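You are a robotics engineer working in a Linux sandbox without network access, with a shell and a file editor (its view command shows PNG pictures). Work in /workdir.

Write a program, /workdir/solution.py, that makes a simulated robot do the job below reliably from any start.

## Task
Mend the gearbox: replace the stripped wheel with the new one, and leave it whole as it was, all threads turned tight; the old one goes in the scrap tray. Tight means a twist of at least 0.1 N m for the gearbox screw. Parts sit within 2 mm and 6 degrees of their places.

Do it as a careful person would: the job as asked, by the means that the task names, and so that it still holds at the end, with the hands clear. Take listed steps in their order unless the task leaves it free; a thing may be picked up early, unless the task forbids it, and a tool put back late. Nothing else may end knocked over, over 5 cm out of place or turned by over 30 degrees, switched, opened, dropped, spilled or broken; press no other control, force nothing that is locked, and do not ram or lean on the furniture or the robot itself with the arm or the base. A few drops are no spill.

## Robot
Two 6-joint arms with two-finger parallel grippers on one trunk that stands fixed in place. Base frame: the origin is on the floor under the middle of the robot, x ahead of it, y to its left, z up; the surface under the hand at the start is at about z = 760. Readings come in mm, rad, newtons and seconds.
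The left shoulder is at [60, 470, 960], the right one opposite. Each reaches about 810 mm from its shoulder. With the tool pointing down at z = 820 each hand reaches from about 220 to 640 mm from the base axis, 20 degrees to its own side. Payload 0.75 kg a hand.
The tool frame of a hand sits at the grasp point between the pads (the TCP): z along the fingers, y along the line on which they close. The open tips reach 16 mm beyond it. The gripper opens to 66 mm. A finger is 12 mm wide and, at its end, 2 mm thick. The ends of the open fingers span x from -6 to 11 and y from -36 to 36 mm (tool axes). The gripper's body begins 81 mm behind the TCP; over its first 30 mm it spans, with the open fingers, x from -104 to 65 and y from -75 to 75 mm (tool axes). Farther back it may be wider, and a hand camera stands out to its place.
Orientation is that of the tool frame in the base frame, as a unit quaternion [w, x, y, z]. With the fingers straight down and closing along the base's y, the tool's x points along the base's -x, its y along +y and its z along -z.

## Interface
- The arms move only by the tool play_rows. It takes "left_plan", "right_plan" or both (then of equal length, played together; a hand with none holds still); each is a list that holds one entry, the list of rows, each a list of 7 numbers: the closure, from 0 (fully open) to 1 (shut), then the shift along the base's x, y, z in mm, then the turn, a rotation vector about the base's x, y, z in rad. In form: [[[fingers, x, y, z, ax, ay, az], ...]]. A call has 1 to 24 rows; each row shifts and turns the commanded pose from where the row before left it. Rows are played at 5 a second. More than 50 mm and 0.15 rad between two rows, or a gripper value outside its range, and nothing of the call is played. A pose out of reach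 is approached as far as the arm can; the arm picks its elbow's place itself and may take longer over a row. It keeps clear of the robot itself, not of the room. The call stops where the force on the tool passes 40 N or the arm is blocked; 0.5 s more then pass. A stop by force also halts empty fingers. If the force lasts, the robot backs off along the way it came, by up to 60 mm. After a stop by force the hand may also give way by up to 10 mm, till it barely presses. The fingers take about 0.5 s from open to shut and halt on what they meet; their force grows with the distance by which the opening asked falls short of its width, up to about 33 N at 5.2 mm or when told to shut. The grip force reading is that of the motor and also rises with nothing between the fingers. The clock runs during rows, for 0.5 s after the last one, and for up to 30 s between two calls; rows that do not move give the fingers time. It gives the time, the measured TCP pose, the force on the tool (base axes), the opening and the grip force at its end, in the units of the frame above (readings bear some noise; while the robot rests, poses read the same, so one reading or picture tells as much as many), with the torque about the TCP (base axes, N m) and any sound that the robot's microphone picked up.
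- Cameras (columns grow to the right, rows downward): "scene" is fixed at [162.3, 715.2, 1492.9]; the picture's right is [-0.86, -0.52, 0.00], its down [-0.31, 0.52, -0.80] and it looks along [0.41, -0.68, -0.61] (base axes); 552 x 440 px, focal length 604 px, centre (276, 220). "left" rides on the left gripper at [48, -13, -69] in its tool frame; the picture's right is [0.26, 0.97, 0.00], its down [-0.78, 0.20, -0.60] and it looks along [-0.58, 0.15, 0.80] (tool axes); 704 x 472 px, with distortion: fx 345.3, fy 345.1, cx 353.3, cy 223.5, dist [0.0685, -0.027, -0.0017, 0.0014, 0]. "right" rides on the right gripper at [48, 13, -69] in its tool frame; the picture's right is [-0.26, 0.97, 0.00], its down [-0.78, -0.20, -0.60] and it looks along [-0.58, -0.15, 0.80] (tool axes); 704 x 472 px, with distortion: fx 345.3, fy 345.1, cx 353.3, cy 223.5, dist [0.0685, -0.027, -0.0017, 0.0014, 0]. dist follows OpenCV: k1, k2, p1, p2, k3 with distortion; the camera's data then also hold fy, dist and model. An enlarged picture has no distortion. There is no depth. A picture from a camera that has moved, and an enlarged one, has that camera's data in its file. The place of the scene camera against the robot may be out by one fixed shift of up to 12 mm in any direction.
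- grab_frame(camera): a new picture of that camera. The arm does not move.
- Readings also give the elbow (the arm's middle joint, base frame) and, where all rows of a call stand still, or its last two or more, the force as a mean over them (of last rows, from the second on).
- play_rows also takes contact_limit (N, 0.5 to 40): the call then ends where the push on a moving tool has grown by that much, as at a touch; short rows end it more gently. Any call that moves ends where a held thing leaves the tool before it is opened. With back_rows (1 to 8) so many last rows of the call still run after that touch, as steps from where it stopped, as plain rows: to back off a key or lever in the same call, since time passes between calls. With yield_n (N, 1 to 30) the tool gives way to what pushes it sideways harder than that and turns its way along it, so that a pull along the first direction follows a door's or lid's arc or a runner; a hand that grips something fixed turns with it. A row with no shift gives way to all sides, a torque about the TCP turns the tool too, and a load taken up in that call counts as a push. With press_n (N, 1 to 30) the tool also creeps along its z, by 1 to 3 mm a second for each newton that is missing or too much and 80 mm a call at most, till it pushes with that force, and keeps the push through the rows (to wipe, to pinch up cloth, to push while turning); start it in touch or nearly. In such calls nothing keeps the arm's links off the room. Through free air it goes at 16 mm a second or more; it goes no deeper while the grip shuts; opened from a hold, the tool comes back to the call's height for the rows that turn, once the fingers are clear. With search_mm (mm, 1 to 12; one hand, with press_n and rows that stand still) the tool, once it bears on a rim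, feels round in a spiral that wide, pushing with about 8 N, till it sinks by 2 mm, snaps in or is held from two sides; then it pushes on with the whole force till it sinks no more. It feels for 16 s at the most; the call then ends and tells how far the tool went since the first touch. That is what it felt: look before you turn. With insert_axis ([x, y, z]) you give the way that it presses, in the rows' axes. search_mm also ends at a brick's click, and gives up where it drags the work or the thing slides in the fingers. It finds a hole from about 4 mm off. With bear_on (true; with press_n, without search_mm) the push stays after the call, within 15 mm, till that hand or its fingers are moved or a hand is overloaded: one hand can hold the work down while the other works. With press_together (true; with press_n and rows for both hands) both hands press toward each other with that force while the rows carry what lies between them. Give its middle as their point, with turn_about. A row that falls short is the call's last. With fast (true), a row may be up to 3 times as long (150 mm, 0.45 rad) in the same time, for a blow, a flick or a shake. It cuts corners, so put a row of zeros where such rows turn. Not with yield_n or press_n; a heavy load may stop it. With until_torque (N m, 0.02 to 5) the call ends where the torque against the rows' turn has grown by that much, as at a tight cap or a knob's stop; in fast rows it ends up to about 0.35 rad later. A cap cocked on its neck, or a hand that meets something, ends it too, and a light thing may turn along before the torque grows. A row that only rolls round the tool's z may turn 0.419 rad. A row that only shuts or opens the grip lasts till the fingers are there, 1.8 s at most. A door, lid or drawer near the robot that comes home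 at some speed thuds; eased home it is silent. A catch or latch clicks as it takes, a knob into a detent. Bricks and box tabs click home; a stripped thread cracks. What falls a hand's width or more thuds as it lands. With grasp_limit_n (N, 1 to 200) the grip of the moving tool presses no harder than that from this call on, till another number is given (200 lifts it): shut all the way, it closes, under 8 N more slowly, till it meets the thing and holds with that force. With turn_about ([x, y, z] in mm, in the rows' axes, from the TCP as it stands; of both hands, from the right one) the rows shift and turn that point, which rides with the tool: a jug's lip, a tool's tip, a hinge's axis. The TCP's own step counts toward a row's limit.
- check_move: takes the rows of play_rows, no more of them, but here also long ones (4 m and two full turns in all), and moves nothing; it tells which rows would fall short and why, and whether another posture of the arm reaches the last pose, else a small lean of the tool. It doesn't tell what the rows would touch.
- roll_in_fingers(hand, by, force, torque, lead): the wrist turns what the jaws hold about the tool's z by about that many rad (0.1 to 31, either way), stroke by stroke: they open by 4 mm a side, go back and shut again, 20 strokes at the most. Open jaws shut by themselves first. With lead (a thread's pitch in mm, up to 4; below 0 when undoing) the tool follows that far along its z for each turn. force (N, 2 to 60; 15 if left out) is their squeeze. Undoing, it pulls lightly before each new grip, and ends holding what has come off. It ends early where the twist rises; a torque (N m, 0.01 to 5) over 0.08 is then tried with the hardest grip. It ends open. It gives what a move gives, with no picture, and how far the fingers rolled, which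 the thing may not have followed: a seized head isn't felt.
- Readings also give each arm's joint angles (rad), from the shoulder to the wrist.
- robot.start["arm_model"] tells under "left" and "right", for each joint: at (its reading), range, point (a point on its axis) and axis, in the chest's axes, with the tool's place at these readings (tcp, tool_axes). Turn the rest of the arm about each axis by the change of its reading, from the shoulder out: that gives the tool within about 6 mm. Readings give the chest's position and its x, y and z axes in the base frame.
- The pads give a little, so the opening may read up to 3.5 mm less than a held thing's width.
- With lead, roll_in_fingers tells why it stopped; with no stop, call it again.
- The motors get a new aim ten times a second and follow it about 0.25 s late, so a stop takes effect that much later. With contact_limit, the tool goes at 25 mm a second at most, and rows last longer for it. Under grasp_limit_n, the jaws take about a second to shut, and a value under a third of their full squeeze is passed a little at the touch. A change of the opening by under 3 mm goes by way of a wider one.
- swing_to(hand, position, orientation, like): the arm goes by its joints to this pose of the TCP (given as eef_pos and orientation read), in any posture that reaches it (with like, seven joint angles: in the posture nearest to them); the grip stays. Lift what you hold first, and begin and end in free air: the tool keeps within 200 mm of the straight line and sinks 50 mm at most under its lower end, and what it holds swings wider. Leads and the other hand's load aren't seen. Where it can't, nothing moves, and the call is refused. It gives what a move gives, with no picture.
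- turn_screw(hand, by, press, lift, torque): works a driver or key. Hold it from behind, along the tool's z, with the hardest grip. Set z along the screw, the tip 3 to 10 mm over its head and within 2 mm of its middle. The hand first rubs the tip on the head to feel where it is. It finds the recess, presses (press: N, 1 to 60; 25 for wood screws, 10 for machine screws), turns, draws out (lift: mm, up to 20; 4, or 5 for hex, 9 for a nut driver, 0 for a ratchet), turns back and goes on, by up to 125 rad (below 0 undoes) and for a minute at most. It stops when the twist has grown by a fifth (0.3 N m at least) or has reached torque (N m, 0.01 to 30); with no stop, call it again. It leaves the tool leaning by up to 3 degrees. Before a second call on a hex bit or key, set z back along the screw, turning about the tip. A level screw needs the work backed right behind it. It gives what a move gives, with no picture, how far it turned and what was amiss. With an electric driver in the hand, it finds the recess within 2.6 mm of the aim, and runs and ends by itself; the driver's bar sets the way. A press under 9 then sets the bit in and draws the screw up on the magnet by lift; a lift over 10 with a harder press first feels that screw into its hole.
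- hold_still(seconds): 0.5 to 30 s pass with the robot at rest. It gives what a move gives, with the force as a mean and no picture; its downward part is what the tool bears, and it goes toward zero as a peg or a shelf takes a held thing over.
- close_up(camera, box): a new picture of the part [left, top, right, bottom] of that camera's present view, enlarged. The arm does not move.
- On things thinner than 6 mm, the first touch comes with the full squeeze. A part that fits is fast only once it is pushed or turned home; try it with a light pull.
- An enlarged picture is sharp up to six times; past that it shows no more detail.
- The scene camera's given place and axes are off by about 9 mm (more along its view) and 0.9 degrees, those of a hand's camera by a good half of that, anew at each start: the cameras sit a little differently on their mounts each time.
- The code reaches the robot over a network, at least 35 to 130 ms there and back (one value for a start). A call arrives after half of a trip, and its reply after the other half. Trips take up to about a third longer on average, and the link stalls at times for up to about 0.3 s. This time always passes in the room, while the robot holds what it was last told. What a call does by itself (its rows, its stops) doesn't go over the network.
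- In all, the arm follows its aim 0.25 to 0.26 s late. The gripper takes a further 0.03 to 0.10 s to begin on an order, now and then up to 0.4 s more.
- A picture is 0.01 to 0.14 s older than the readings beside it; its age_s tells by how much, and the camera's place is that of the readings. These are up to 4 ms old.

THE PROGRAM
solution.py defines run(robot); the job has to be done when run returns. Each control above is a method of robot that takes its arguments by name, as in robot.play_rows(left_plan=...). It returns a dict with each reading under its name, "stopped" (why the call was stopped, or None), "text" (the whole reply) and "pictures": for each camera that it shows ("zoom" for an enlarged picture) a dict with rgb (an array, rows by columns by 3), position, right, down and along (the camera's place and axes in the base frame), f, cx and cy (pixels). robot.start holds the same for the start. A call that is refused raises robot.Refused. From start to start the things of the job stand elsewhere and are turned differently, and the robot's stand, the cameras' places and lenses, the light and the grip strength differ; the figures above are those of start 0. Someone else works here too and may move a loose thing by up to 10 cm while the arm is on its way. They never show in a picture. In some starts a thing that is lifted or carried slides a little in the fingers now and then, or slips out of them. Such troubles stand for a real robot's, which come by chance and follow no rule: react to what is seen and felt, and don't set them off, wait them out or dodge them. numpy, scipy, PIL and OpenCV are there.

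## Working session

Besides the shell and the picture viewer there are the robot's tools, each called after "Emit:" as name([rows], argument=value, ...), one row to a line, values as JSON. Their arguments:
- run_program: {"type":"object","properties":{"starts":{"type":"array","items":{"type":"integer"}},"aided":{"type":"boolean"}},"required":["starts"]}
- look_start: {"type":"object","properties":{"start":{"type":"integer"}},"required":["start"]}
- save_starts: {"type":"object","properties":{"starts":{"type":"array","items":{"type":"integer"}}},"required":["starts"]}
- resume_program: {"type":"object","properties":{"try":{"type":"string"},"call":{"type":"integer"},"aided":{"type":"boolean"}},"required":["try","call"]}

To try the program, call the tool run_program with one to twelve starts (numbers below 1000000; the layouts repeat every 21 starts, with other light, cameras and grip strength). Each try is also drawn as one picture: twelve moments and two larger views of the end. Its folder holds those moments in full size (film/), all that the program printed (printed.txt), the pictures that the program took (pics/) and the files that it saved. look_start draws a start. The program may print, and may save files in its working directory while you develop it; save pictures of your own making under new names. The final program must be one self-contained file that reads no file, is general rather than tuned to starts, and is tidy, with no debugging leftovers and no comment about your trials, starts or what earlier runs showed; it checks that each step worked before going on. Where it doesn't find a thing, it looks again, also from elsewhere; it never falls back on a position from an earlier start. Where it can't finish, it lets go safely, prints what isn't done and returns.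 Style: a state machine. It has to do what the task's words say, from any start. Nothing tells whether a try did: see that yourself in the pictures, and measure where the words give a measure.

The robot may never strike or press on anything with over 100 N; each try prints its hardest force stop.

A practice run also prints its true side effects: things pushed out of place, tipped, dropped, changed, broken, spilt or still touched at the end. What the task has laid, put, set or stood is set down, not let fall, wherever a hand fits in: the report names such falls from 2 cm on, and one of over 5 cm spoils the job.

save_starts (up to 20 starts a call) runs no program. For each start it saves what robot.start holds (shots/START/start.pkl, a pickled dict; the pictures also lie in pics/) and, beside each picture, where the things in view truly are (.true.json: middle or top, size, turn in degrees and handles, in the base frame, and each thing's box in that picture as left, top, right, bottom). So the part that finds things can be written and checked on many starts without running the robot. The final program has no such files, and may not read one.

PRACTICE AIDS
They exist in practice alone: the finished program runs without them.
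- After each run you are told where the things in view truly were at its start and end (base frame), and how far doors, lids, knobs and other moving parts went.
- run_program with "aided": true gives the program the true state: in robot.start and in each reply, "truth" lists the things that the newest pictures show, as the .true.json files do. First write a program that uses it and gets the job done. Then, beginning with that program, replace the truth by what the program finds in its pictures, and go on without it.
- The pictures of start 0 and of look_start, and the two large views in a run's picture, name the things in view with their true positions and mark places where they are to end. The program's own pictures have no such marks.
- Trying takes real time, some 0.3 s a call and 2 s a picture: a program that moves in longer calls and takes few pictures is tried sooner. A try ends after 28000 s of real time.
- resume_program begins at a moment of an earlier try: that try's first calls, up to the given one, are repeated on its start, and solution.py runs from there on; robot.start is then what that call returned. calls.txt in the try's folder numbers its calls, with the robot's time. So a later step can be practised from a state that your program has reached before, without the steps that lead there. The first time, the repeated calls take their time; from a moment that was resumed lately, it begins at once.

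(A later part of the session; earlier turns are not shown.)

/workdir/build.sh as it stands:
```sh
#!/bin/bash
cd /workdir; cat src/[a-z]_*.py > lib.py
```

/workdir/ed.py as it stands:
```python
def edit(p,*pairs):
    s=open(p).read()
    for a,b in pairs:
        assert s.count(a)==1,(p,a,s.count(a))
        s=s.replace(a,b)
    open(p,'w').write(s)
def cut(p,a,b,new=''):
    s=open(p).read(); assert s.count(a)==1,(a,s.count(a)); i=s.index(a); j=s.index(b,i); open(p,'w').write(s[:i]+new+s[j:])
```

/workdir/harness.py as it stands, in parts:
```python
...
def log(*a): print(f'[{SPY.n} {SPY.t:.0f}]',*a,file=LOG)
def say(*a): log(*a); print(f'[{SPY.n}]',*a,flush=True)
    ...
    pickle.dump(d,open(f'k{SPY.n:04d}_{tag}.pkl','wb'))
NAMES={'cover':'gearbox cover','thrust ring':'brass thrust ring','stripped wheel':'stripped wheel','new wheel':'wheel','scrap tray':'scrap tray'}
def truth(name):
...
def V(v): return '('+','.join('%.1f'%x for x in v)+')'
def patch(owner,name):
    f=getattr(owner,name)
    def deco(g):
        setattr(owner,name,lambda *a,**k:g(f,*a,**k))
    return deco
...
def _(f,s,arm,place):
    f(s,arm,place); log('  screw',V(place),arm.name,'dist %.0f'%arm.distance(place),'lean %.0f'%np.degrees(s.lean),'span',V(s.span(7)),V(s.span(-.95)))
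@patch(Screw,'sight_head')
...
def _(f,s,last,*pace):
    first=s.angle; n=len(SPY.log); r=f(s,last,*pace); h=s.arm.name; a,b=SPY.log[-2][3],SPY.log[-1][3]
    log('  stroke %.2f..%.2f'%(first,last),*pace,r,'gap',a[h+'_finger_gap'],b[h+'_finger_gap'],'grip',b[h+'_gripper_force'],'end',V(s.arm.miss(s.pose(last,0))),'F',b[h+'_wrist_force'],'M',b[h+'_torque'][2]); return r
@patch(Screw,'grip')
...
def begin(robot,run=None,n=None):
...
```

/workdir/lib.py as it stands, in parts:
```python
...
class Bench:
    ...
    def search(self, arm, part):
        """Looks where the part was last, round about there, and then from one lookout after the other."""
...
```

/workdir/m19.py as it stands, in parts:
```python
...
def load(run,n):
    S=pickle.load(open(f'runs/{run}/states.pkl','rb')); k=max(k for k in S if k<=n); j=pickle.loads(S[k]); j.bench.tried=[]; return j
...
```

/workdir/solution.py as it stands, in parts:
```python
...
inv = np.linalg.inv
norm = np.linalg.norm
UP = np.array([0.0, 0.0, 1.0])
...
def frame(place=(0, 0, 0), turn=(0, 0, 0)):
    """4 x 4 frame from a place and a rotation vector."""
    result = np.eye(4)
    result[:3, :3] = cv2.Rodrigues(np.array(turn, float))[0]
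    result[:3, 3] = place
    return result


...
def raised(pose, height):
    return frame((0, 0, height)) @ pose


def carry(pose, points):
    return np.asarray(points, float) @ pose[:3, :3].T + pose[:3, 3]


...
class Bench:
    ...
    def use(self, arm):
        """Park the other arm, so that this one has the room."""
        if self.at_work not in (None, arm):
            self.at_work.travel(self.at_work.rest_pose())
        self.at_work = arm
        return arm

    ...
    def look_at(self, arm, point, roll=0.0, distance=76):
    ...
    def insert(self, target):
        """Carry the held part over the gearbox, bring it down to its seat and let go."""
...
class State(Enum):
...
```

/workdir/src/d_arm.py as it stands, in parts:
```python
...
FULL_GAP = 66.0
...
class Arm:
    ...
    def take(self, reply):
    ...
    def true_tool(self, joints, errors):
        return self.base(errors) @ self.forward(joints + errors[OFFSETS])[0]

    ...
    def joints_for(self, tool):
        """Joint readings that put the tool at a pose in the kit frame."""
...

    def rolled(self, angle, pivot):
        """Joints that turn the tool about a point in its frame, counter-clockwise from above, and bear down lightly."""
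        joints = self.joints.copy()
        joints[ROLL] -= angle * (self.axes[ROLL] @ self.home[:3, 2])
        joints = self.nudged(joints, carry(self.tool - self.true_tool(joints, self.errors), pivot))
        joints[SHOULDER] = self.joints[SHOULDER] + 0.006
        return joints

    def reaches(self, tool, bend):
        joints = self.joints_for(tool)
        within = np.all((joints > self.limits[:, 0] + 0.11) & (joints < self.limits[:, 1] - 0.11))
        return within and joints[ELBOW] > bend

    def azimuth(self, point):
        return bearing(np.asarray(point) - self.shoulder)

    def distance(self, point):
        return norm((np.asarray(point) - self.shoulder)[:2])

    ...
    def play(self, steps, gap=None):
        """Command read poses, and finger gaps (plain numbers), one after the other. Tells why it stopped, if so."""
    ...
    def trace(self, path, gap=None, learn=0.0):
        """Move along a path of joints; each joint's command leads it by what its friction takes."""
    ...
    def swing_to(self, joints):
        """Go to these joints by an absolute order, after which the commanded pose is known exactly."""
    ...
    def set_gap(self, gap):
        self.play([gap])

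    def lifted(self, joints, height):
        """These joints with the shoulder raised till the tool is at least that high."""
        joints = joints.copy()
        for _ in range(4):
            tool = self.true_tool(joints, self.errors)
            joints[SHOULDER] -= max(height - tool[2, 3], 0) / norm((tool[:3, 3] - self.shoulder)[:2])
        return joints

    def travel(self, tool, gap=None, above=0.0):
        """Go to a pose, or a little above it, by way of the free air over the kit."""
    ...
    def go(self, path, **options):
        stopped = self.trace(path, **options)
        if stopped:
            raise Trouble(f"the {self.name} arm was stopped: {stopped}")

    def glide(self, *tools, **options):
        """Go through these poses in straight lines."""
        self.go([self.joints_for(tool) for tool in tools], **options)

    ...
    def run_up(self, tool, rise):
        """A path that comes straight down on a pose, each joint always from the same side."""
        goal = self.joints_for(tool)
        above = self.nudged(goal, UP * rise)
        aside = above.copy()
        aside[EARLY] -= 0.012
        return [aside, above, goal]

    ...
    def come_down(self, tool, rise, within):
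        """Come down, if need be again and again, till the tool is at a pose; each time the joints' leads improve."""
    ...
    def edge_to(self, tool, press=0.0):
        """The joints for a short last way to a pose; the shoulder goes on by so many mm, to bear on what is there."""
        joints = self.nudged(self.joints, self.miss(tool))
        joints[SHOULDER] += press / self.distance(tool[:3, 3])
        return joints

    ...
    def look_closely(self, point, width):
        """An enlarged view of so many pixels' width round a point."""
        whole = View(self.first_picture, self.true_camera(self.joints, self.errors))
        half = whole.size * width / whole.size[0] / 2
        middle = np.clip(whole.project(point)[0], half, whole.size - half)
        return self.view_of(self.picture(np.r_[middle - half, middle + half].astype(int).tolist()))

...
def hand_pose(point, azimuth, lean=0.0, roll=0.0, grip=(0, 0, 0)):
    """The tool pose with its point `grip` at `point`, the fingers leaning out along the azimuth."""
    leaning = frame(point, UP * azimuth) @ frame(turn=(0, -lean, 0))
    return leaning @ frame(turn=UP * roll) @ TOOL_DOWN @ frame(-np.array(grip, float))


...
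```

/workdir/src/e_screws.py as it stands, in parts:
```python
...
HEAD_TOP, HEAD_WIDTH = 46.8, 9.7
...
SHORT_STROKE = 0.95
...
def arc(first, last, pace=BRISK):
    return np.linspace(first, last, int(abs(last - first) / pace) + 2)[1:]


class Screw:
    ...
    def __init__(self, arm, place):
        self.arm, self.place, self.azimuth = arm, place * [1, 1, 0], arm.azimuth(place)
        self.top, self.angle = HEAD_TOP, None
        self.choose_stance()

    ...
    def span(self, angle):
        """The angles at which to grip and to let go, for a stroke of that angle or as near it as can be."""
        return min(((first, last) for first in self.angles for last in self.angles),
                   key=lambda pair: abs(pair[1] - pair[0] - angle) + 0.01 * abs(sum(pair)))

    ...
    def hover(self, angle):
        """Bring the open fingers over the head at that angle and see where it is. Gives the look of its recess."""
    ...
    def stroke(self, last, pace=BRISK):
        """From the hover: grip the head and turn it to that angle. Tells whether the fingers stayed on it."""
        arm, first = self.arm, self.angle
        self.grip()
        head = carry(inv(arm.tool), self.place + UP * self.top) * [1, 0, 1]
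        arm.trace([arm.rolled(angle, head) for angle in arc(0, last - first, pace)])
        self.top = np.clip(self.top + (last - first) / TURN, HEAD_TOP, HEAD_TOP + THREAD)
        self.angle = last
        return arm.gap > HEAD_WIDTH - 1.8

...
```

View /workdir/runs/048_start104/film.png

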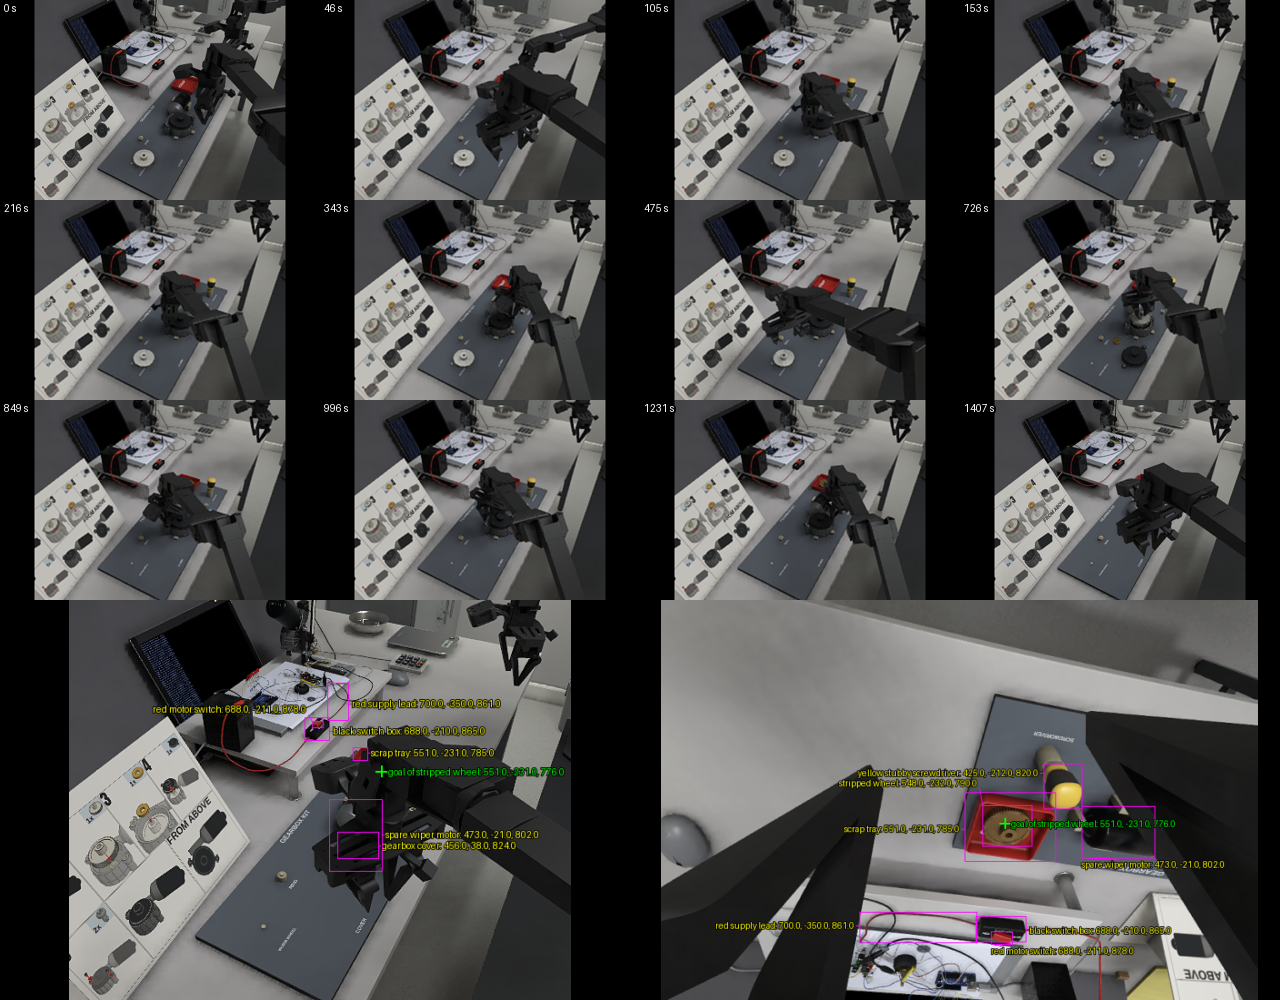

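```bash
cd /workdir; cp solution.py solution_048.py; ls runs/048_start104 runs/048_start104/film; ls runs/048_start104/pics | grep png | tr '\n' ' '; cat runs/048_start104/pics/$(ls runs/048_start104/pics | grep zoom.json | head -1)
```

```text
runs/048_start104:
calls.txt
film
film.png
pics
printed.txt
solution.py

runs/048_start104/film:
00_0s.png
01_46s.png
02_105s.png
03_153s.png
04_216s.png
05_343s.png
06_475s.png
07_726s.png
08_849s.png
09_996s.png
10_1231s.png
11_1407s.png
000_left.png 000_right.png 000_scene.png 007_right.png 011_right.png 015_right.png 019_right.png 027_left.png 031_left.png 035_left.png 038_left.png 043_left.png 047_zoom.png 051_zoom.png 056_zoom.png 067_zoom.png 076_zoom.png 084_zoom.png 093_zoom.png 102_zoom.png 111_zoom.png 120_zoom.png 129_zoom.png 137_zoom.png 146_zoom.png 150_zoom.png 154_zoom.png 162_zoom.png 172_zoom.png 175_zoom.png 179_zoom.png 190_zoom.png 199_zoom.png 209_zoom.png 217_zoom.png 225_zoom.png 232_zoom.png 240_zoom.png 250_zoom.png 257_zoom.png 266_zoom.png 269_zoom.png 273_zoom.png 281_zoom.png 291_left.png 294_left.png 299_left.png 308_left.png 318_left.png 322_left.png 336_zoom.png 346_left.png 353_right.png 356_right.png 366_right.png 376_right.png 380_right.png 385_left.png 389_left.png 403_left.png 406_left.png 410_left.png 413_left.png 423_left.png 427_left.png 431_left.png 440_left.png 449_left.png 457_left.png 471_left.png 474_left.png 478_left.png 488_zoom.png 498_left.png 501_left.png 504_left.png 508_left.png 518_left.png 530_left.png 533_zoom.png 536_zoom.png 540_zoom.png 548_zoom.png 556_zoom.png 564_zoom.png 571_zoom.png 579_zoom.png 586_zoom.png 593_zoom.png 601_zoom.png 604_zoom.png 608_zoom.png 617_zoom.png 624_zoom.png 631_zoom.png 638_zoom.png 646_zoom.png 653_zoom.png 661_zoom.png 668_zoom.png 676_zoom.png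 684_zoom.png 692_zoom.png 699_zoom.png 709_zoom.png 717_zoom.png 720_zoom.png 723_zoom.png 727_zoom.png 730_zoom.png 734_zoom.png 741_zoom.png 750_zoom.png 758_zoom.png 765_zoom.png 772_zoom.png 779_zoom.png 786_zoom.png 795_zoom.png 798_zoom.png 802_zoom.png 809_zoom.png 816_zoom.png 826_zoom.png 833_zoom.png 841_zoom.png 848_zoom.png 855_zoom.png 863_zoom.png 870_zoom.png 878_zoom.png 885_zoom.png 893_zoom.png 901_zoom.png 904_zoom.png 907_zoom.png {"position": [502.3, 132.7, 921.9], "right": [0.9274, -0.3727, 0.0312], "down": [-0.302, -0.6971, 0.6502], "along": [-0.2206, -0.6125, -0.7591], "f": 1626.1, "cx": 414.3, "cy": 589.1, "age_s": 0.043}
```

```bash
cd /workdir; cat > chk.py <<'E'
import sys,glob,cv2,numpy as np
run=sys.argv[1]; tiles=[]
for d in sorted(glob.glob(f'runs/{run}_start*')):
    best=None
    for f in sorted(glob.glob(d+'/pics/*_left.png'),key=lambda f:int(f.split('/')[-1].split('_')[0])):
        im=cv2.imread(f); c=im[150:300,290:420].astype(float)+5; b,g,r=c.transpose(2,0,1)
        w=np.median(np.log(im[::8,::8,1]+5.)-np.log(im[::8,::8,0]+5.))
        brass=((np.log(g/b)-w>0.55)&(r>50)); big=im[100:360,220:490].astype(float); white=(big.min(2)>0.55*np.percentile(im,95))
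        if brass.sum()>1500 and white.mean()>0.12 and (im[150:300,290:420].max(2)<45).mean()<0.2: best=f
    im=cv2.imread(best)[60:400,180:530] if best else np.zeros((340,350,3),np.uint8)
    im=(255*(im/255.)**.75).astype(np.uint8); cv2.putText(im,d.split('start')[1]+' '+(best or '').split('/')[-1],(4,18),0,.55,(0,255,255),2); tiles.append(im)
while len(tiles)%4: tiles.append(tiles[0]*0)
cv2.imwrite('v/m.png',np.vstack([np.hstack(tiles[i:i+4]) for i in range(0,len(tiles),4)]))
E
python3 chk.py 048
```

```text
(no output)
```

View /workdir/v/m.png

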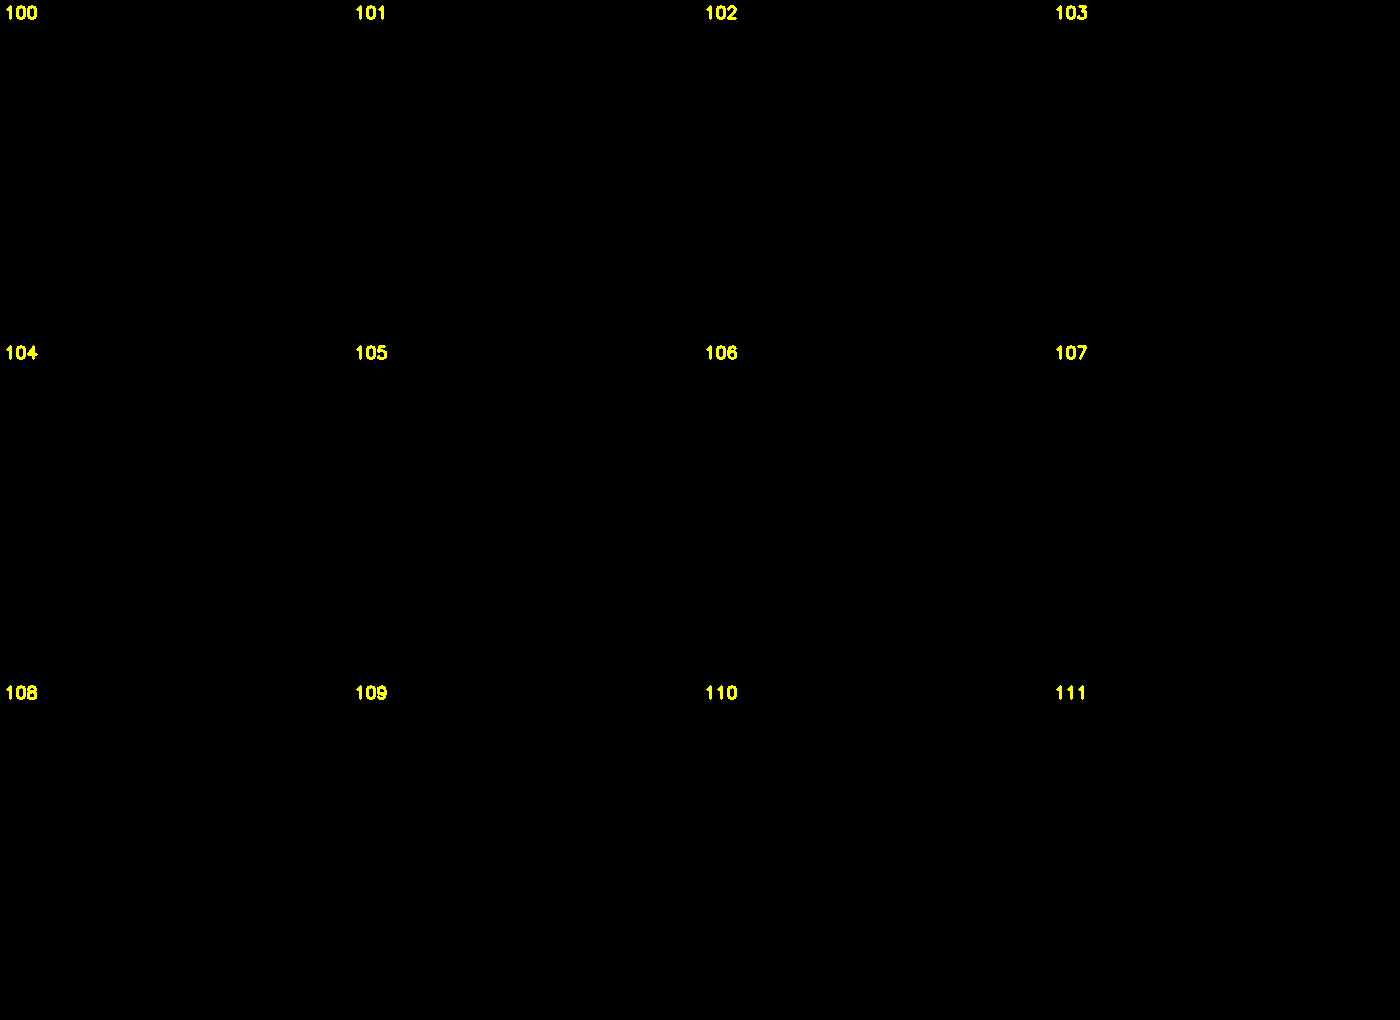

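```bash
cd /workdir; cat > chk.py <<'E'
import sys,glob,cv2,json,numpy as np
run=sys.argv[1]; tiles=[]
for d in sorted(glob.glob(f'runs/{run}_start*')):
    fs=sorted(glob.glob(d+'/pics/*.png'),key=lambda f:int(f.split('/')[-1].split('_')[0]))
    rings=[i for i,f in enumerate(fs) if 'zoom' in f and json.load(open(f[:-3]+'json'))['f']<1200]
    lefts=[f for f in fs[rings[-1]:] if 'left' in f] if rings else []
    best=lefts[1] if len(lefts)>1 else None
    im=cv2.imread(best)[40:380,170:520] if best else np.zeros((340,350,3),np.uint8)
    im=(255*(im/255.)**.75).astype(np.uint8); cv2.putText(im,d.split('start')[1]+' '+(best or '').split('/')[-1],(4,18),0,.55,(0,255,255),2); tiles.append(im)
while len(tiles)%4: tiles.append(tiles[0]*0)
cv2.imwrite('v/m.png',np.vstack([np.hstack(tiles[i:i+4]) for i in range(0,len(tiles),4)]))
E
python3 chk.py 048
```

```text
(no output)
```

View /workdir/v/m.png

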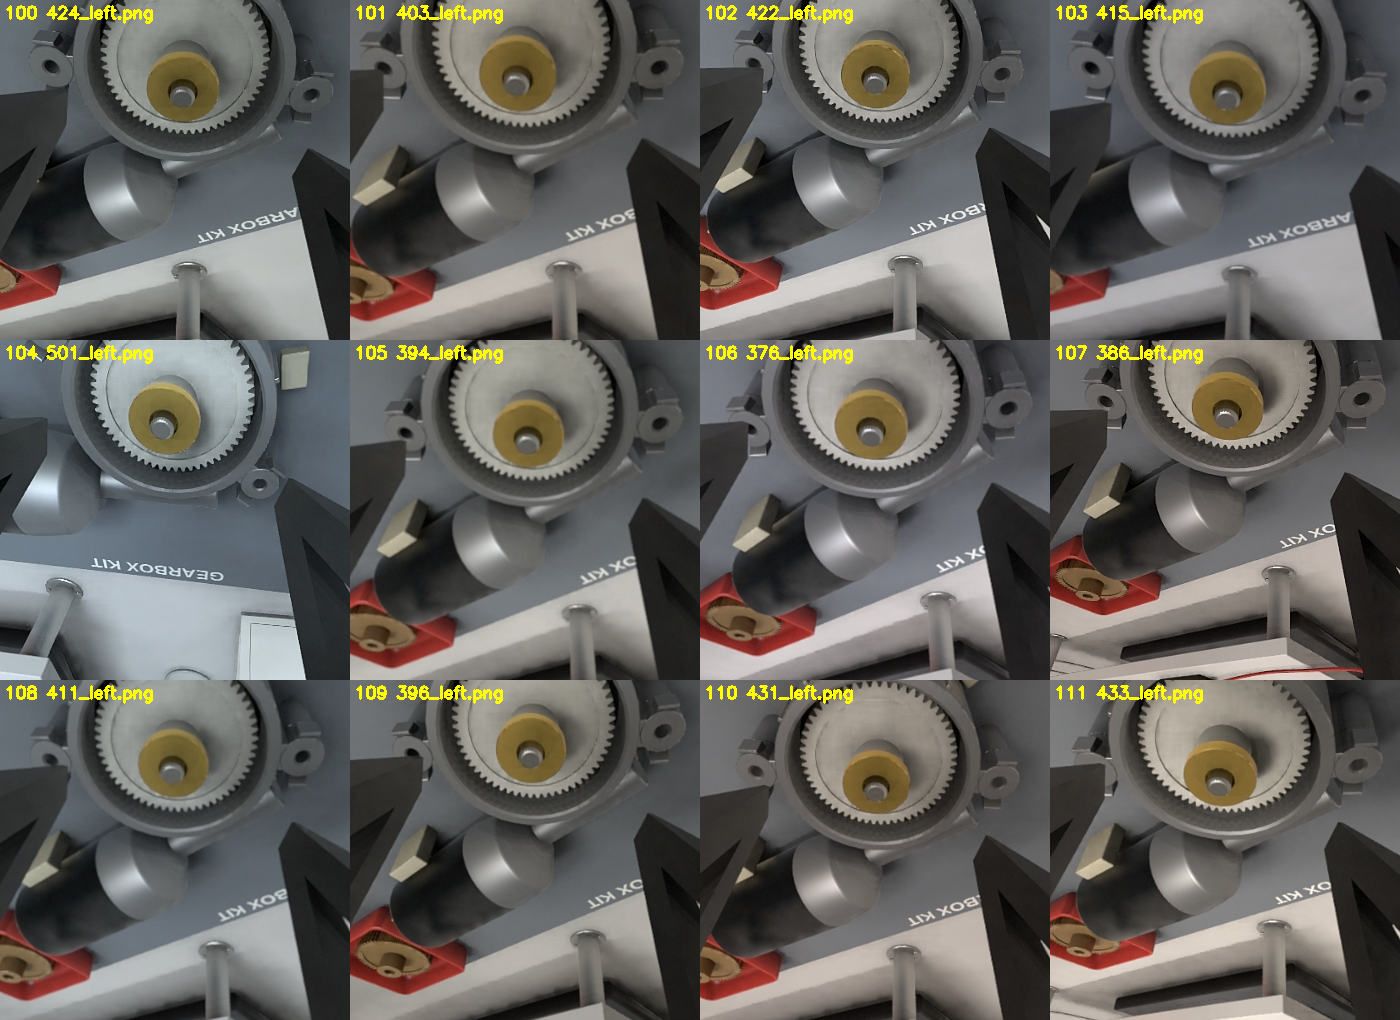

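```bash
cd /workdir; ls -d runs/028* runs/029*; cat runs/029*/solution.py | head -80; cat runs/029*/printed.txt | cut -c1-260 | head -40
```

```text
runs/028_start0
runs/029_start0
import sys; sys.path.insert(0,'/workdir')
import harness
from harness import *
def yaw(a,S):
    snap(a,'a',S+UP*55,220); return [t['yaw'] for t in harness.SPY.truth if 'gearbox screw' in t['name'] and t['centre'][1]<-30]
def series(job,a,S,tip,steps,way=-1):
    T0=a.tool; A0=a.aim; q0=a.joints[5]
    c=carry(a.read,tip); ang=0; M=[]
    for d in steps:
        ang+=way*d
        a.play([A0@frame(tip*[1,1,0],-UP*ang)@frame(-tip*[1,1,0])])
        r=a.reply; h=a.name; M.append(r[h+'_torque'][2])
    print('  Mz',M,'F',r[h+'_wrist_force'],'tip',carry(a.tool,tip)-S,'roll %.2f'%a.joints[5],'yaw',yaw(a,S))
@guarded
def run(robot):
    job=begin(robot,'024_start0',199)
    a=job.arms['right']; a.set_gap(13.5); a.glide(raised(a.tool,20))
    C=np.array([-30,-255,0.])
    def at(h): return hand_pose(C+UP*h,0,roll=0,grip=(2,0,0))
    a.travel(at(135),gap=50)
    a.trace(a.run_up(at(78),25),learn=0.5); where(a,ref=C)
    a.set_gap(0); where(a,ref=C); snap(a,'d'); truth('driver')
    tip=carry(inv(a.tool),C); print('tip',tip); job.tip=tip
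    T=a.tool; a.glide(raised(T,25),raised(T,50),raised(T,70)); snap(a,'d')
    S=-55*heading(EAR_BEARING)+[-0.7,-0.7,0]
    on=lambda z:hand_pose(S+UP*z,a.azimuth(S),roll=2.0,grip=tip)
    a.travel(on(75),height=165); shift=np.zeros(3)
    for k in range(4):
        a.trace([a.joints_for(on(70))]+a.run_up(frame(shift)@on(53),15),learn=0.5); miss=(S-carry(a.tool,tip))*[1,1,0]; print(carry(a.tool,tip)-S)
        if norm(miss)<0.8: break
        shift+=0.5*miss
    a.glide(frame(shift)@on(38),slack=0.004); print(carry(a.tool,tip)-S,a.reply['right_wrist_force'],yaw(a,S))
    checkpoint(job,'in')
    for k in range(30):
        series(job,a,S,tip,[0.04]*3)
        if a.reply['right_torque'][2]>1.1 or a.joints[5]>2.8: break
  [204] : tip [ 2.5   0.3  64.88] z-axis [-0.17  0.11] roll 0.60 gap 50.7 grip 0.1 F [2.0, 0.1, 2.3] M [-0.03, 0.06, 0.07]
  [205] : tip [ 2.23 -0.01 64.28] z-axis [-0.26  0.05] roll 0.60 gap 30.3 grip 32.9 F [1.9, 1.3, 0.8] M [0.05, 0.03, -0.03]
     T yellow stubby screwdriver [374.0, -261.0, 820.0] [95.0, 36.0, 33.0] yaw 97.0 tilt 83 [771.0, 870.0]
tip [ 1.94 -0.05 80.29]
[-0.97 -0.3  50.41]
[-0.01 -0.51 52.51]
[ 0.18  0.26 43.92] [0.1, 2.6, 13.1] [-176.0]
== in call 215 t=518
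  Mz [0.29, 0.64, 0.72] F [0.9, -0.2, 12.8] tip [ 0.4   0.49 43.89] roll -1.88 yaw [-180.0]
  Mz [0.69, 0.73, 0.77] F [1.2, -0.2, 12.6] tip [ 0.48  0.52 43.76] roll -1.76 yaw [173.0]
  Mz [0.81, 0.85, 0.91] F [0.4, 0.1, 12.2] tip [ 0.62  0.64 43.72] roll -1.65 yaw [167.0]
  Mz [0.89, 0.93, 1.01] F [-2.9, -5.1, 8.1] tip [ 0.9   1.14 43.69] roll -1.53 yaw [161.0]
  Mz [0.98, 1.0, 1.03] F [-7.1, -10.0, 7.6] tip [ 0.76  1.01 43.63] roll -1.41 yaw [154.0]
  Mz [1.09, 1.1, 1.14] F [-3.0, -5.4, 8.1] tip [ 0.82  1.7  43.45] roll -1.29 yaw [148.0]
END calls 239 t 532.0
```

```bash
cd /workdir; for r in 047_start69 042_start44; do echo "## $r"; grep -E '=====|ncc|rise|housing|screw \(' runs/$r/dev.txt | sed 's/T(.*//' | awk '{printf "%s | ", substr($0,index($0,"]")+2)} END{print ""}' | sed 's/  */ /g; s/=====/\n=====/g; s/ncc [0-9.-]* //g; s/,0.0)/)/g' | cut -c1-1500; done; ls -d runs/04[0-2]*
```

```text
## 047_start69

===== LOCATE | screw (31.9,44.9) right dist 623 lean 10 span (-2.9,2.9) (0.6,-0.4) | screw (-31.7,-44.8) right dist 514 lean 0 span (-2.9,2.9) (0.6,-0.3) | 
===== UNDO_SCREWS | rise -0.19 top 46.61 (32.0,45.8) | (32.4,46.2) | (32.5,46.3) | (32.5,46.5) | (32.4,46.9) | (32.3,47.0) | (32.4,47.4) | rise 5.93 top 52.73 (32.5,48.1) | (32.3,48.1) | rise 0.19 top 46.99 (-31.2,-43.0) | (-31.2,-42.6) | (-31.2,-42.6) | (-31.0,-42.3) | (-31.1,-42.2) | (-31.0,-42.3) | (-31.2,-42.2) | rise 5.86 top 52.66 (-31.4,-42.5) | (-31.4,-42.5) | 
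===== COVER_OFF | 
===== RING_OFF | housing (0.5,1.9,-0.0 y55.0 t0.0) n136 s0.77 dev1.5 | 
===== SCRAP_WHEEL | housing (0.2,2.3,-0.0 y54.9 t0.0) n138 s0.82 dev0.7 | 
===== WHEEL_ON | housing (0.2,1.8,-0.0 y55.0 t0.0) n126 s0.75 dev1.0 | 
===== WHEEL_ON | housing (0.3,1.9,-0.0 y54.4 t0.0) n118 s0.69 dev1.0 | housing (0.2,2.1,0.0 y54.7 t0.0) n136 s0.78 dev0.5 | 
===== RING_ON | housing (-0.1,2.1,-0.0 y54.7 t0.0) n133 s0.77 dev0.7 | housing (-0.1,2.0,0.0 y54.7 t0.0) n132 s0.77 dev0.5 | 
===== COVER_ON | housing (0.2,2.2,0.0 y54.7 t0.0) n138 s0.82 dev0.5 | 
===== DO_UP_SCREWS | rise 5.38 top 52.18 (32.7,48.0) | (32.4,47.9) | (32.0,48.0) | (31.7,48.4) | (31.6,48.6) | (31.8,48.7) | rise 1.28 top 48.08 (31.3,48.8) | (31.4,48.8) | (31.7,48.4) | (31.9,48.9) | (31.5,48.9) | (31.7,49.1) | (32.0,49.1) | (32.2,49.0) | (32.2,48.9) | (32.3,49.1) | (32.3,49.2) | (32.5,48.8) | (32.5,48.8) | (32.5,48.9) | (32.2,48.9) | (31.9,48.7) | (32.3,48.8) | (32.5,48.8) | (32.6,48.8) | rise 0.16 top 46.96 (32.3,48.9) | rise 6.50 top 53.30 (-31.1,-41.7) | (-30.9,-41.4) | (-30.8,-41.3) | (-30.7,-41.3) | (-30.9,-41.2) | (-30.8,-41.3) | (-30.9,-41.3) | rise 0.53 top 47.33 (-31.2,-41.4) | (-31.1,-41.5) | (-31.1,-41.3) | (-31.2,-41.4) | (-31.3,-41.6) | (-31.3,-41.8) | (-31.2,-41.7) | (-31.1,-41.7) | (-31.2,-41.6) | (-31.2,-41.6) | (-30.8,-41.5) | (-31.1,-41.6) | rise -0.09 top 46.71 (-31.2,-41.3) | 
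===== CLEAR | 
## 042_start44

===== LOCATE | screw (31.3,45.4) right dist 617 lean 8 span (-2.9,2.9) (0.6,-0.4) | screw (-31.5,-44.8) right dist 508 lean 0 span (-2.9,2.9) (0.6,-0.3) | 
===== UNDO_SCREWS | rise -0.12 top 46.68 (31.9,46.1) | (32.1,46.8) | (31.9,46.9) | (31.8,47.2) | (32.1,47.3) | (31.8,47.6) | (31.9,48.0) | rise 5.88 top 52.68 (32.4,48.4) | (32.1,48.3) | rise 0.10 top 46.90 (-31.6,-42.2) | (-31.8,-41.9) | (-31.7,-42.0) | (-31.8,-42.0) | (-31.7,-41.7) | (-31.6,-41.5) | (-31.8,-41.5) | rise 6.12 top 52.92 (-31.6,-41.8) | (-31.7,-41.3) | 
===== COVER_OFF | 
===== RING_OFF | housing (-0.3,3.1,0.0 y54.5 t0.0) n124 s0.72 dev2.0 | 
===== SCRAP_WHEEL | housing (-0.1,3.3,-0.0 y54.9 t0.0) n139 s0.88 dev0.7 | 
===== WHEEL_ON | housing (-0.4,3.0,0.0 y54.9 t0.0) n122 s0.71 dev0.6 | housing (-0.6,2.9,0.0 y54.8 t0.0) n122 s0.73 dev0.3 | 
===== RING_ON | housing (-0.5,2.9,0.0 y54.7 t0.0) n125 s0.76 dev0.8 | housing (-0.1,2.5,0.0 y54.8 t0.0) n125 s0.76 dev1.1 | 
===== COVER_ON | housing (-0.3,2.7,0.0 y54.9 t0.0) n122 s0.74 dev0.4 | 
===== DO_UP_SCREWS | rise 6.64 top 53.44 (32.0,49.3) | (32.0,49.4) | (31.6,49.1) | (31.5,49.4) | (31.5,49.4) | (31.6,49.3) | (31.1,49.3) | rise 0.32 top 47.12 (30.9,49.5) | (31.1,49.8) | (31.2,49.7) | (31.4,49.9) | (31.6,49.5) | (31.7,49.6) | (31.5,49.6) | (31.1,49.6) | (31.1,49.4) | (30.8,49.7) | (30.9,50.0) | (30.3,49.4) | rise 0.23 top 47.03 (30.1,49.0) | rise 5.95 top 52.75 (-32.8,-42.6) | (-32.3,-42.3) | (-32.7,-42.1) | (-32.4,-42.2) | (-32.6,-42.1) | (-32.3,-42.1) | (-32.2,-42.2) | rise 0.69 top 47.49 (-32.3,-42.0) | (-32.2,-42.2) | (-32.3,-42.3) | (-32.1,-42.0) | (-32.2,-42.3) | (-32.1,-42.2) | (-31.9,-42.0) | (-31.8,-41.9) | (-31.7,-41.7) | (-31.5,-41.7) | (-31.5,-41.5) | (-31.3,-41.2) | (-31.6,-41.4) | (-31.7,-41.6) | rise -0.26 top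 46.54 (-31.2,-41.2) | 
===== CLEAR | 
runs/040_start22
runs/040_start23
runs/040_start24
runs/040_start25
runs/040_start26
runs/040_start27
runs/040_start28
runs/040_start29
runs/040_start35
runs/040_start36
runs/040_start37
runs/040_start40
runs/041_start23
runs/041_start26
runs/041_start27
runs/041_start28
runs/041_start35
runs/042_start22
runs/042_start23
runs/042_start27
runs/042_start30
runs/042_start31
runs/042_start33
runs/042_start34
runs/042_start36
runs/042_start37
runs/042_start38
runs/042_start44
runs/042_start48
```

```bash
cd /workdir; for r in 047_start69 042_start44 042_start27 042_start31 042_start48; do echo "## $r"; sed -n '/DO_UP_SCREWS/,$p' runs/$r/dev.txt | grep -E 'stroke|ncc|rise' | python3 -c "
import sys,re
o=[]
for l in sys.stdin:
    if 'stroke' in l:
        m=re.search(r'stroke (\S+)\.\.(\S+)( 0.05)? (\w+) gap (\S+) (\S+) grip (\S+).* M (\S+)',l); L=abs(float(m[1])-float(m[2])); o.append(('L' if L>2 else 'w' if m[3] else 's')+m[8]+('' if m[4]=='True' else '!'))
    elif 'ncc' in l: o.append('=' if float(l.split('ncc')[1].split()[0])>.85 else '>')
    else: o.append('\n  [rise %s]'%l.split('rise')[1].split()[0])
print(' '.join(o))"; done
```

```text
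## 047_start69

  [rise 5.38] > L0.11 > L0.12 > L0.12 > L0.15 > L0.08 
  [rise 1.28] > s0.12 > s0.14 > s0.1 > s0.12 > s0.08 > s0.11 > s0.1 > s0.13 > s0.12 > s0.11 > s0.1 > s0.08 > s0.09 = s0.05 = w0.18 = w0.16 = w0.14 = 
  [rise 0.16] 
  [rise 6.50] > L0.19 > L0.2 > L0.18 > L0.15 > L0.17 > L0.12 
  [rise 0.53] > s0.09 > s0.07 > s0.08 > s0.15 > s0.14 > s0.15 = s0.15 = w0.17 = w0.15 = w0.2 = 
  [rise -0.09]
## 042_start44

  [rise 6.64] > L0.11 > L0.12 > L0.12 > L0.09 > L0.11 > L0.13 
  [rise 0.32] > s0.12 > s0.1 > s0.12 > s0.16 > s0.24 > s0.23 = s0.22 = w0.15 = w0.11 = w0.13 = 
  [rise 0.23] 
  [rise 5.95] > L0.15 > L0.17 > L0.22 > L0.23 > L0.15 > L0.2 
  [rise 0.69] > s0.11 > s0.11 > s0.16 > s0.1 > s0.09 > s0.12 > s0.13 > s0.18 = s0.17 = w0.17 = w0.2 = w0.22 = 
  [rise -0.26]
## 042_start27

  [rise 5.66] > L0.12 > 
  [rise 5.35] = L0.11 > L0.07 > L0.05 > L0.1 > L-0.05! 
  [rise 1.88] = L0.1 > L0.1 
  [rise 0.23] > s0.04 > 
  [rise 0.43] > s0.1 > s0.18 > s0.16 = s0.09 = w0.08 = w0.19 > w0.14 = 
  [rise 0.14] 
  [rise 5.88] > L0.18 > L0.16 > L0.16 > L0.21 > L0.17 > L0.19 
  [rise 0.86] > s0.06 > s0.08 > s0.05 > s0.11 > s0.1 > s0.15 > s0.17 > s0.12 = s0.13 = w0.18 = w0.12 = w0.14 = 
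  [rise -0.24]
## 042_start31

  [rise 5.81] > L0.12 > L0.2 > L0.18 > L0.26 > L0.18 > L0.16 > L0.14 > L0.14 
  [rise 0.37] > s0.06 > s0.11 > s0.13 > s0.12 > s0.11 > s0.02 > s0.22 > s0.18 > s0.17 = s0.19 = w0.21 = w0.19 = w0.15 = 
  [rise 0.15] 
  [rise 5.86] > L0.21 > L0.2 > L0.14 > L0.22 > L0.18 > L0.15 > L0.15 > L0.18 
  [rise 0.16] > s0.17 > s0.13 > s0.23 > s0.17 > s0.15 > s0.14 > s0.21 > s0.18 = s0.25 = w0.21 = w0.16 = w0.16 = 
  [rise -0.94]
## 042_start48

  [rise 6.20] > L0.07 > L0.07 > L0.07 > L0.09 > L0.09 > L0.11 
  [rise 0.69] > s0.04 > 
  [rise 0.95] > s0.11 > s0.11 > s0.11 > s0.14 > s0.16 > s0.13 = 
  [rise 0.19] > s0.1 > s0.13 = s0.12 = w0.11 = w0.11 = 
  [rise 0.05] > s0.09 > s0.09 = s0.12 > s0.11 = s0.13 = w0.09 = w0.14 = w0.17 = 
  [rise 0.17] 
  [rise 5.88] > L0.14 > L0.14 > L0.18 > L0.13 > L0.12 > L0.08 
  [rise 0.70] > s0.1 > s0.08 > s0.11 > s0.08 > s0.06 > s0.12 > s0.12 > s0.1 = s0.09 = w0.16 = w0.15 = w0.18 = 
  [rise -0.19]
```

```bash
cd /workdir; cp -r src src_048; cat > /tmp/e4.py <<'E'
from ed import *
edit('src/d_arm.py',
('''    def rolled(self, angle, pivot):
        """Joints that turn the tool about a point in its frame, counter-clockwise from above, and bear down lightly."""''',
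'''    def rolled(self, angle, pivot, drag):
        """Joints that turn the tool about a point in its frame (anticlockwise from above), drag it and bear down."""'''),
("carry(self.tool - self.true_tool(joints, self.errors), pivot))","carry(self.tool - self.true_tool(joints, self.errors), pivot) + drag)"))
edit('src/e_screws.py',
("        self.top, self.angle = HEAD_TOP, None\n","        self.home, self.top, self.angle = self.place, HEAD_TOP, None\n"),
("        arm.trace([arm.rolled(angle, head) for angle in arc(0, last - first, pace)])",
 "        drag = np.clip(self.home - self.place, -1.5, 1.5)  # the gearbox has play in its cradle and would wander\n        arm.trace([arm.rolled(angle, head, drag) for angle in arc(0, last - first, pace)])"))
E
PYTHONPATH=. python3 /tmp/e4.py; ./build.sh
cat > dev_tight.py <<'E'
import sys,os; sys.path.insert(0,'/workdir')
import harness
from harness import *
N=None
PLAN={126:{},127:{},128:{},129:{},134:{},
 130:{'stripped wheel':[.6]},132:{'new wheel':[.68]},133:{'thrust ring':[N,.75]},135:{'cover':[.4],'thrust ring':[.1]},
 138:{'stripped wheel':[.1],'new wheel':[.7]},139:{'thrust ring':[.18,N,N,.85]},143:{'stripped wheel':[.3],'cover':[N,.7]}}
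def yaw(s):
    S=harness.SPY; c=[t for t in S.truth or [] if t['name']=='gearbox screw' and 'centre' in t and norm(np.array(t['centre'][:2])-S.origin[:2]-s.place[:2])<20]
    return c[0]['yaw'] if c else None
def limit(a,n):
    a.take(a.robot.play_rows(**{a.name+'_plan':[[[float(1-a.opening/FULL_GAP),0,0,0,0,0,0]]]},grasp_limit_n=n))
@patch(Screw,'tighten')
def _(f,s):
    a=s.arm; first,last=s.span(-SHORT_STROKE); s.hover(first); before=yaw(s); limit(a,5); Y=[before]
    try:
        for k in range(16):
            s.stroke(last); s.hover(first); Y.append(yaw(s))
            if None not in Y[-3:] and len(Y)>2 and all(abs((x-y+180)%360-180)<6 for x,y in zip(Y[-3:],Y[-2:])): break
    finally: g=a.reply[a.name+'_gripper_force']; limit(a,200)
    f(s); say('TIGHT',a.name,'lean %.0f'%np.degrees(s.lean),'weak',Y[-4:],'full',yaw(s))
def driver(job):
    a=job.bench.use(job.right); s=min(job.screws,key=lambda s:a.distance(s.place)); S=s.place.copy()
    C=np.array([-30,-255,0.]); at=lambda h:hand_pose(C+UP*h,0,roll=0,grip=(2,0,0)); tip=np.array([2,0,78.])
    for lean in np.radians(np.arange(0,7)):
        on=lambda z:hand_pose(S+UP*z,a.azimuth(S),lean,2.0,grip=tip)
        if a.reaches(on(53),.45) and a.reaches(on(80),.3): break
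    else: return say('driver: out of reach')
    job.bench.look_at(a,S+UP*45); a.travel(raised(at(135),25),gap=50)
    a.come_down(at(78),25,within=(2,2,3)); a.set_gap(0); tip=carry(inv(a.tool),C); T=a.tool; log('driver',V(tip),a.gap)
    a.glide(raised(T,25),raised(T,50),raised(T,75)); a.swing_to(a.joints)
    j0=a.joints; j1=a.joints_for(on(80)); a.go([a.lifted(j0+(j1-j0)*k/10,175) for k in range(1,11)]+[j1],learn=.5); a.swing_to(a.joints)
    shift=np.zeros(3)
    for k in range(8):
        a.go([a.joints_for(on(70))]+a.run_up(frame(shift)@on(54),15),learn=0.4); miss=(S-carry(a.tool,tip))*[1,1,0]
        if norm(miss)<0.9: break
        shift+=0.5*miss
    a.go([a.edge_to(raised(a.tool,43-carry(a.tool,tip)[2]),press=5)])
    def see(): a.look_closely(S+UP*50,220); return yaw(s)
    out=[('y',see())]; A0=a.aim; ang=0; log('tip',V(carry(a.tool,tip)-S),a.reply['right_wrist_force'])
    for k in range(30):
        for _ in range(2):
            ang-=0.05; a.play([A0@frame(tip*[1,1,0],-UP*ang)@frame(-tip*[1,1,0])])
        M=a.reply['right_torque'][2]; out.append((M,see())); log('  turn',out[-1],V(carry(a.tool,tip)-S),a.reply['right_wrist_force'])
        if M>.95 or abs(a.joints[5])>2.8: break
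    say('DRIVER',s.arm.name,'lean %.0f'%np.degrees(lean),out[0],out[1:][-9:])
@harness.guarded
def run(robot):
    n=int(os.getcwd().split('start')[-1]); harness.DROPS=PLAN[n]; harness.MAX_LOOKS=20; harness.MAX_FAIL=10
    job=harness.begin(robot); job.run()
    if job.state is State.DONE:
        say('places',[V(s.place-s.home) for s in job.screws]); driver(job)
E
cp dev_tight.py solution.py; python3 -c "import solution"
```

```text
(no output)
```

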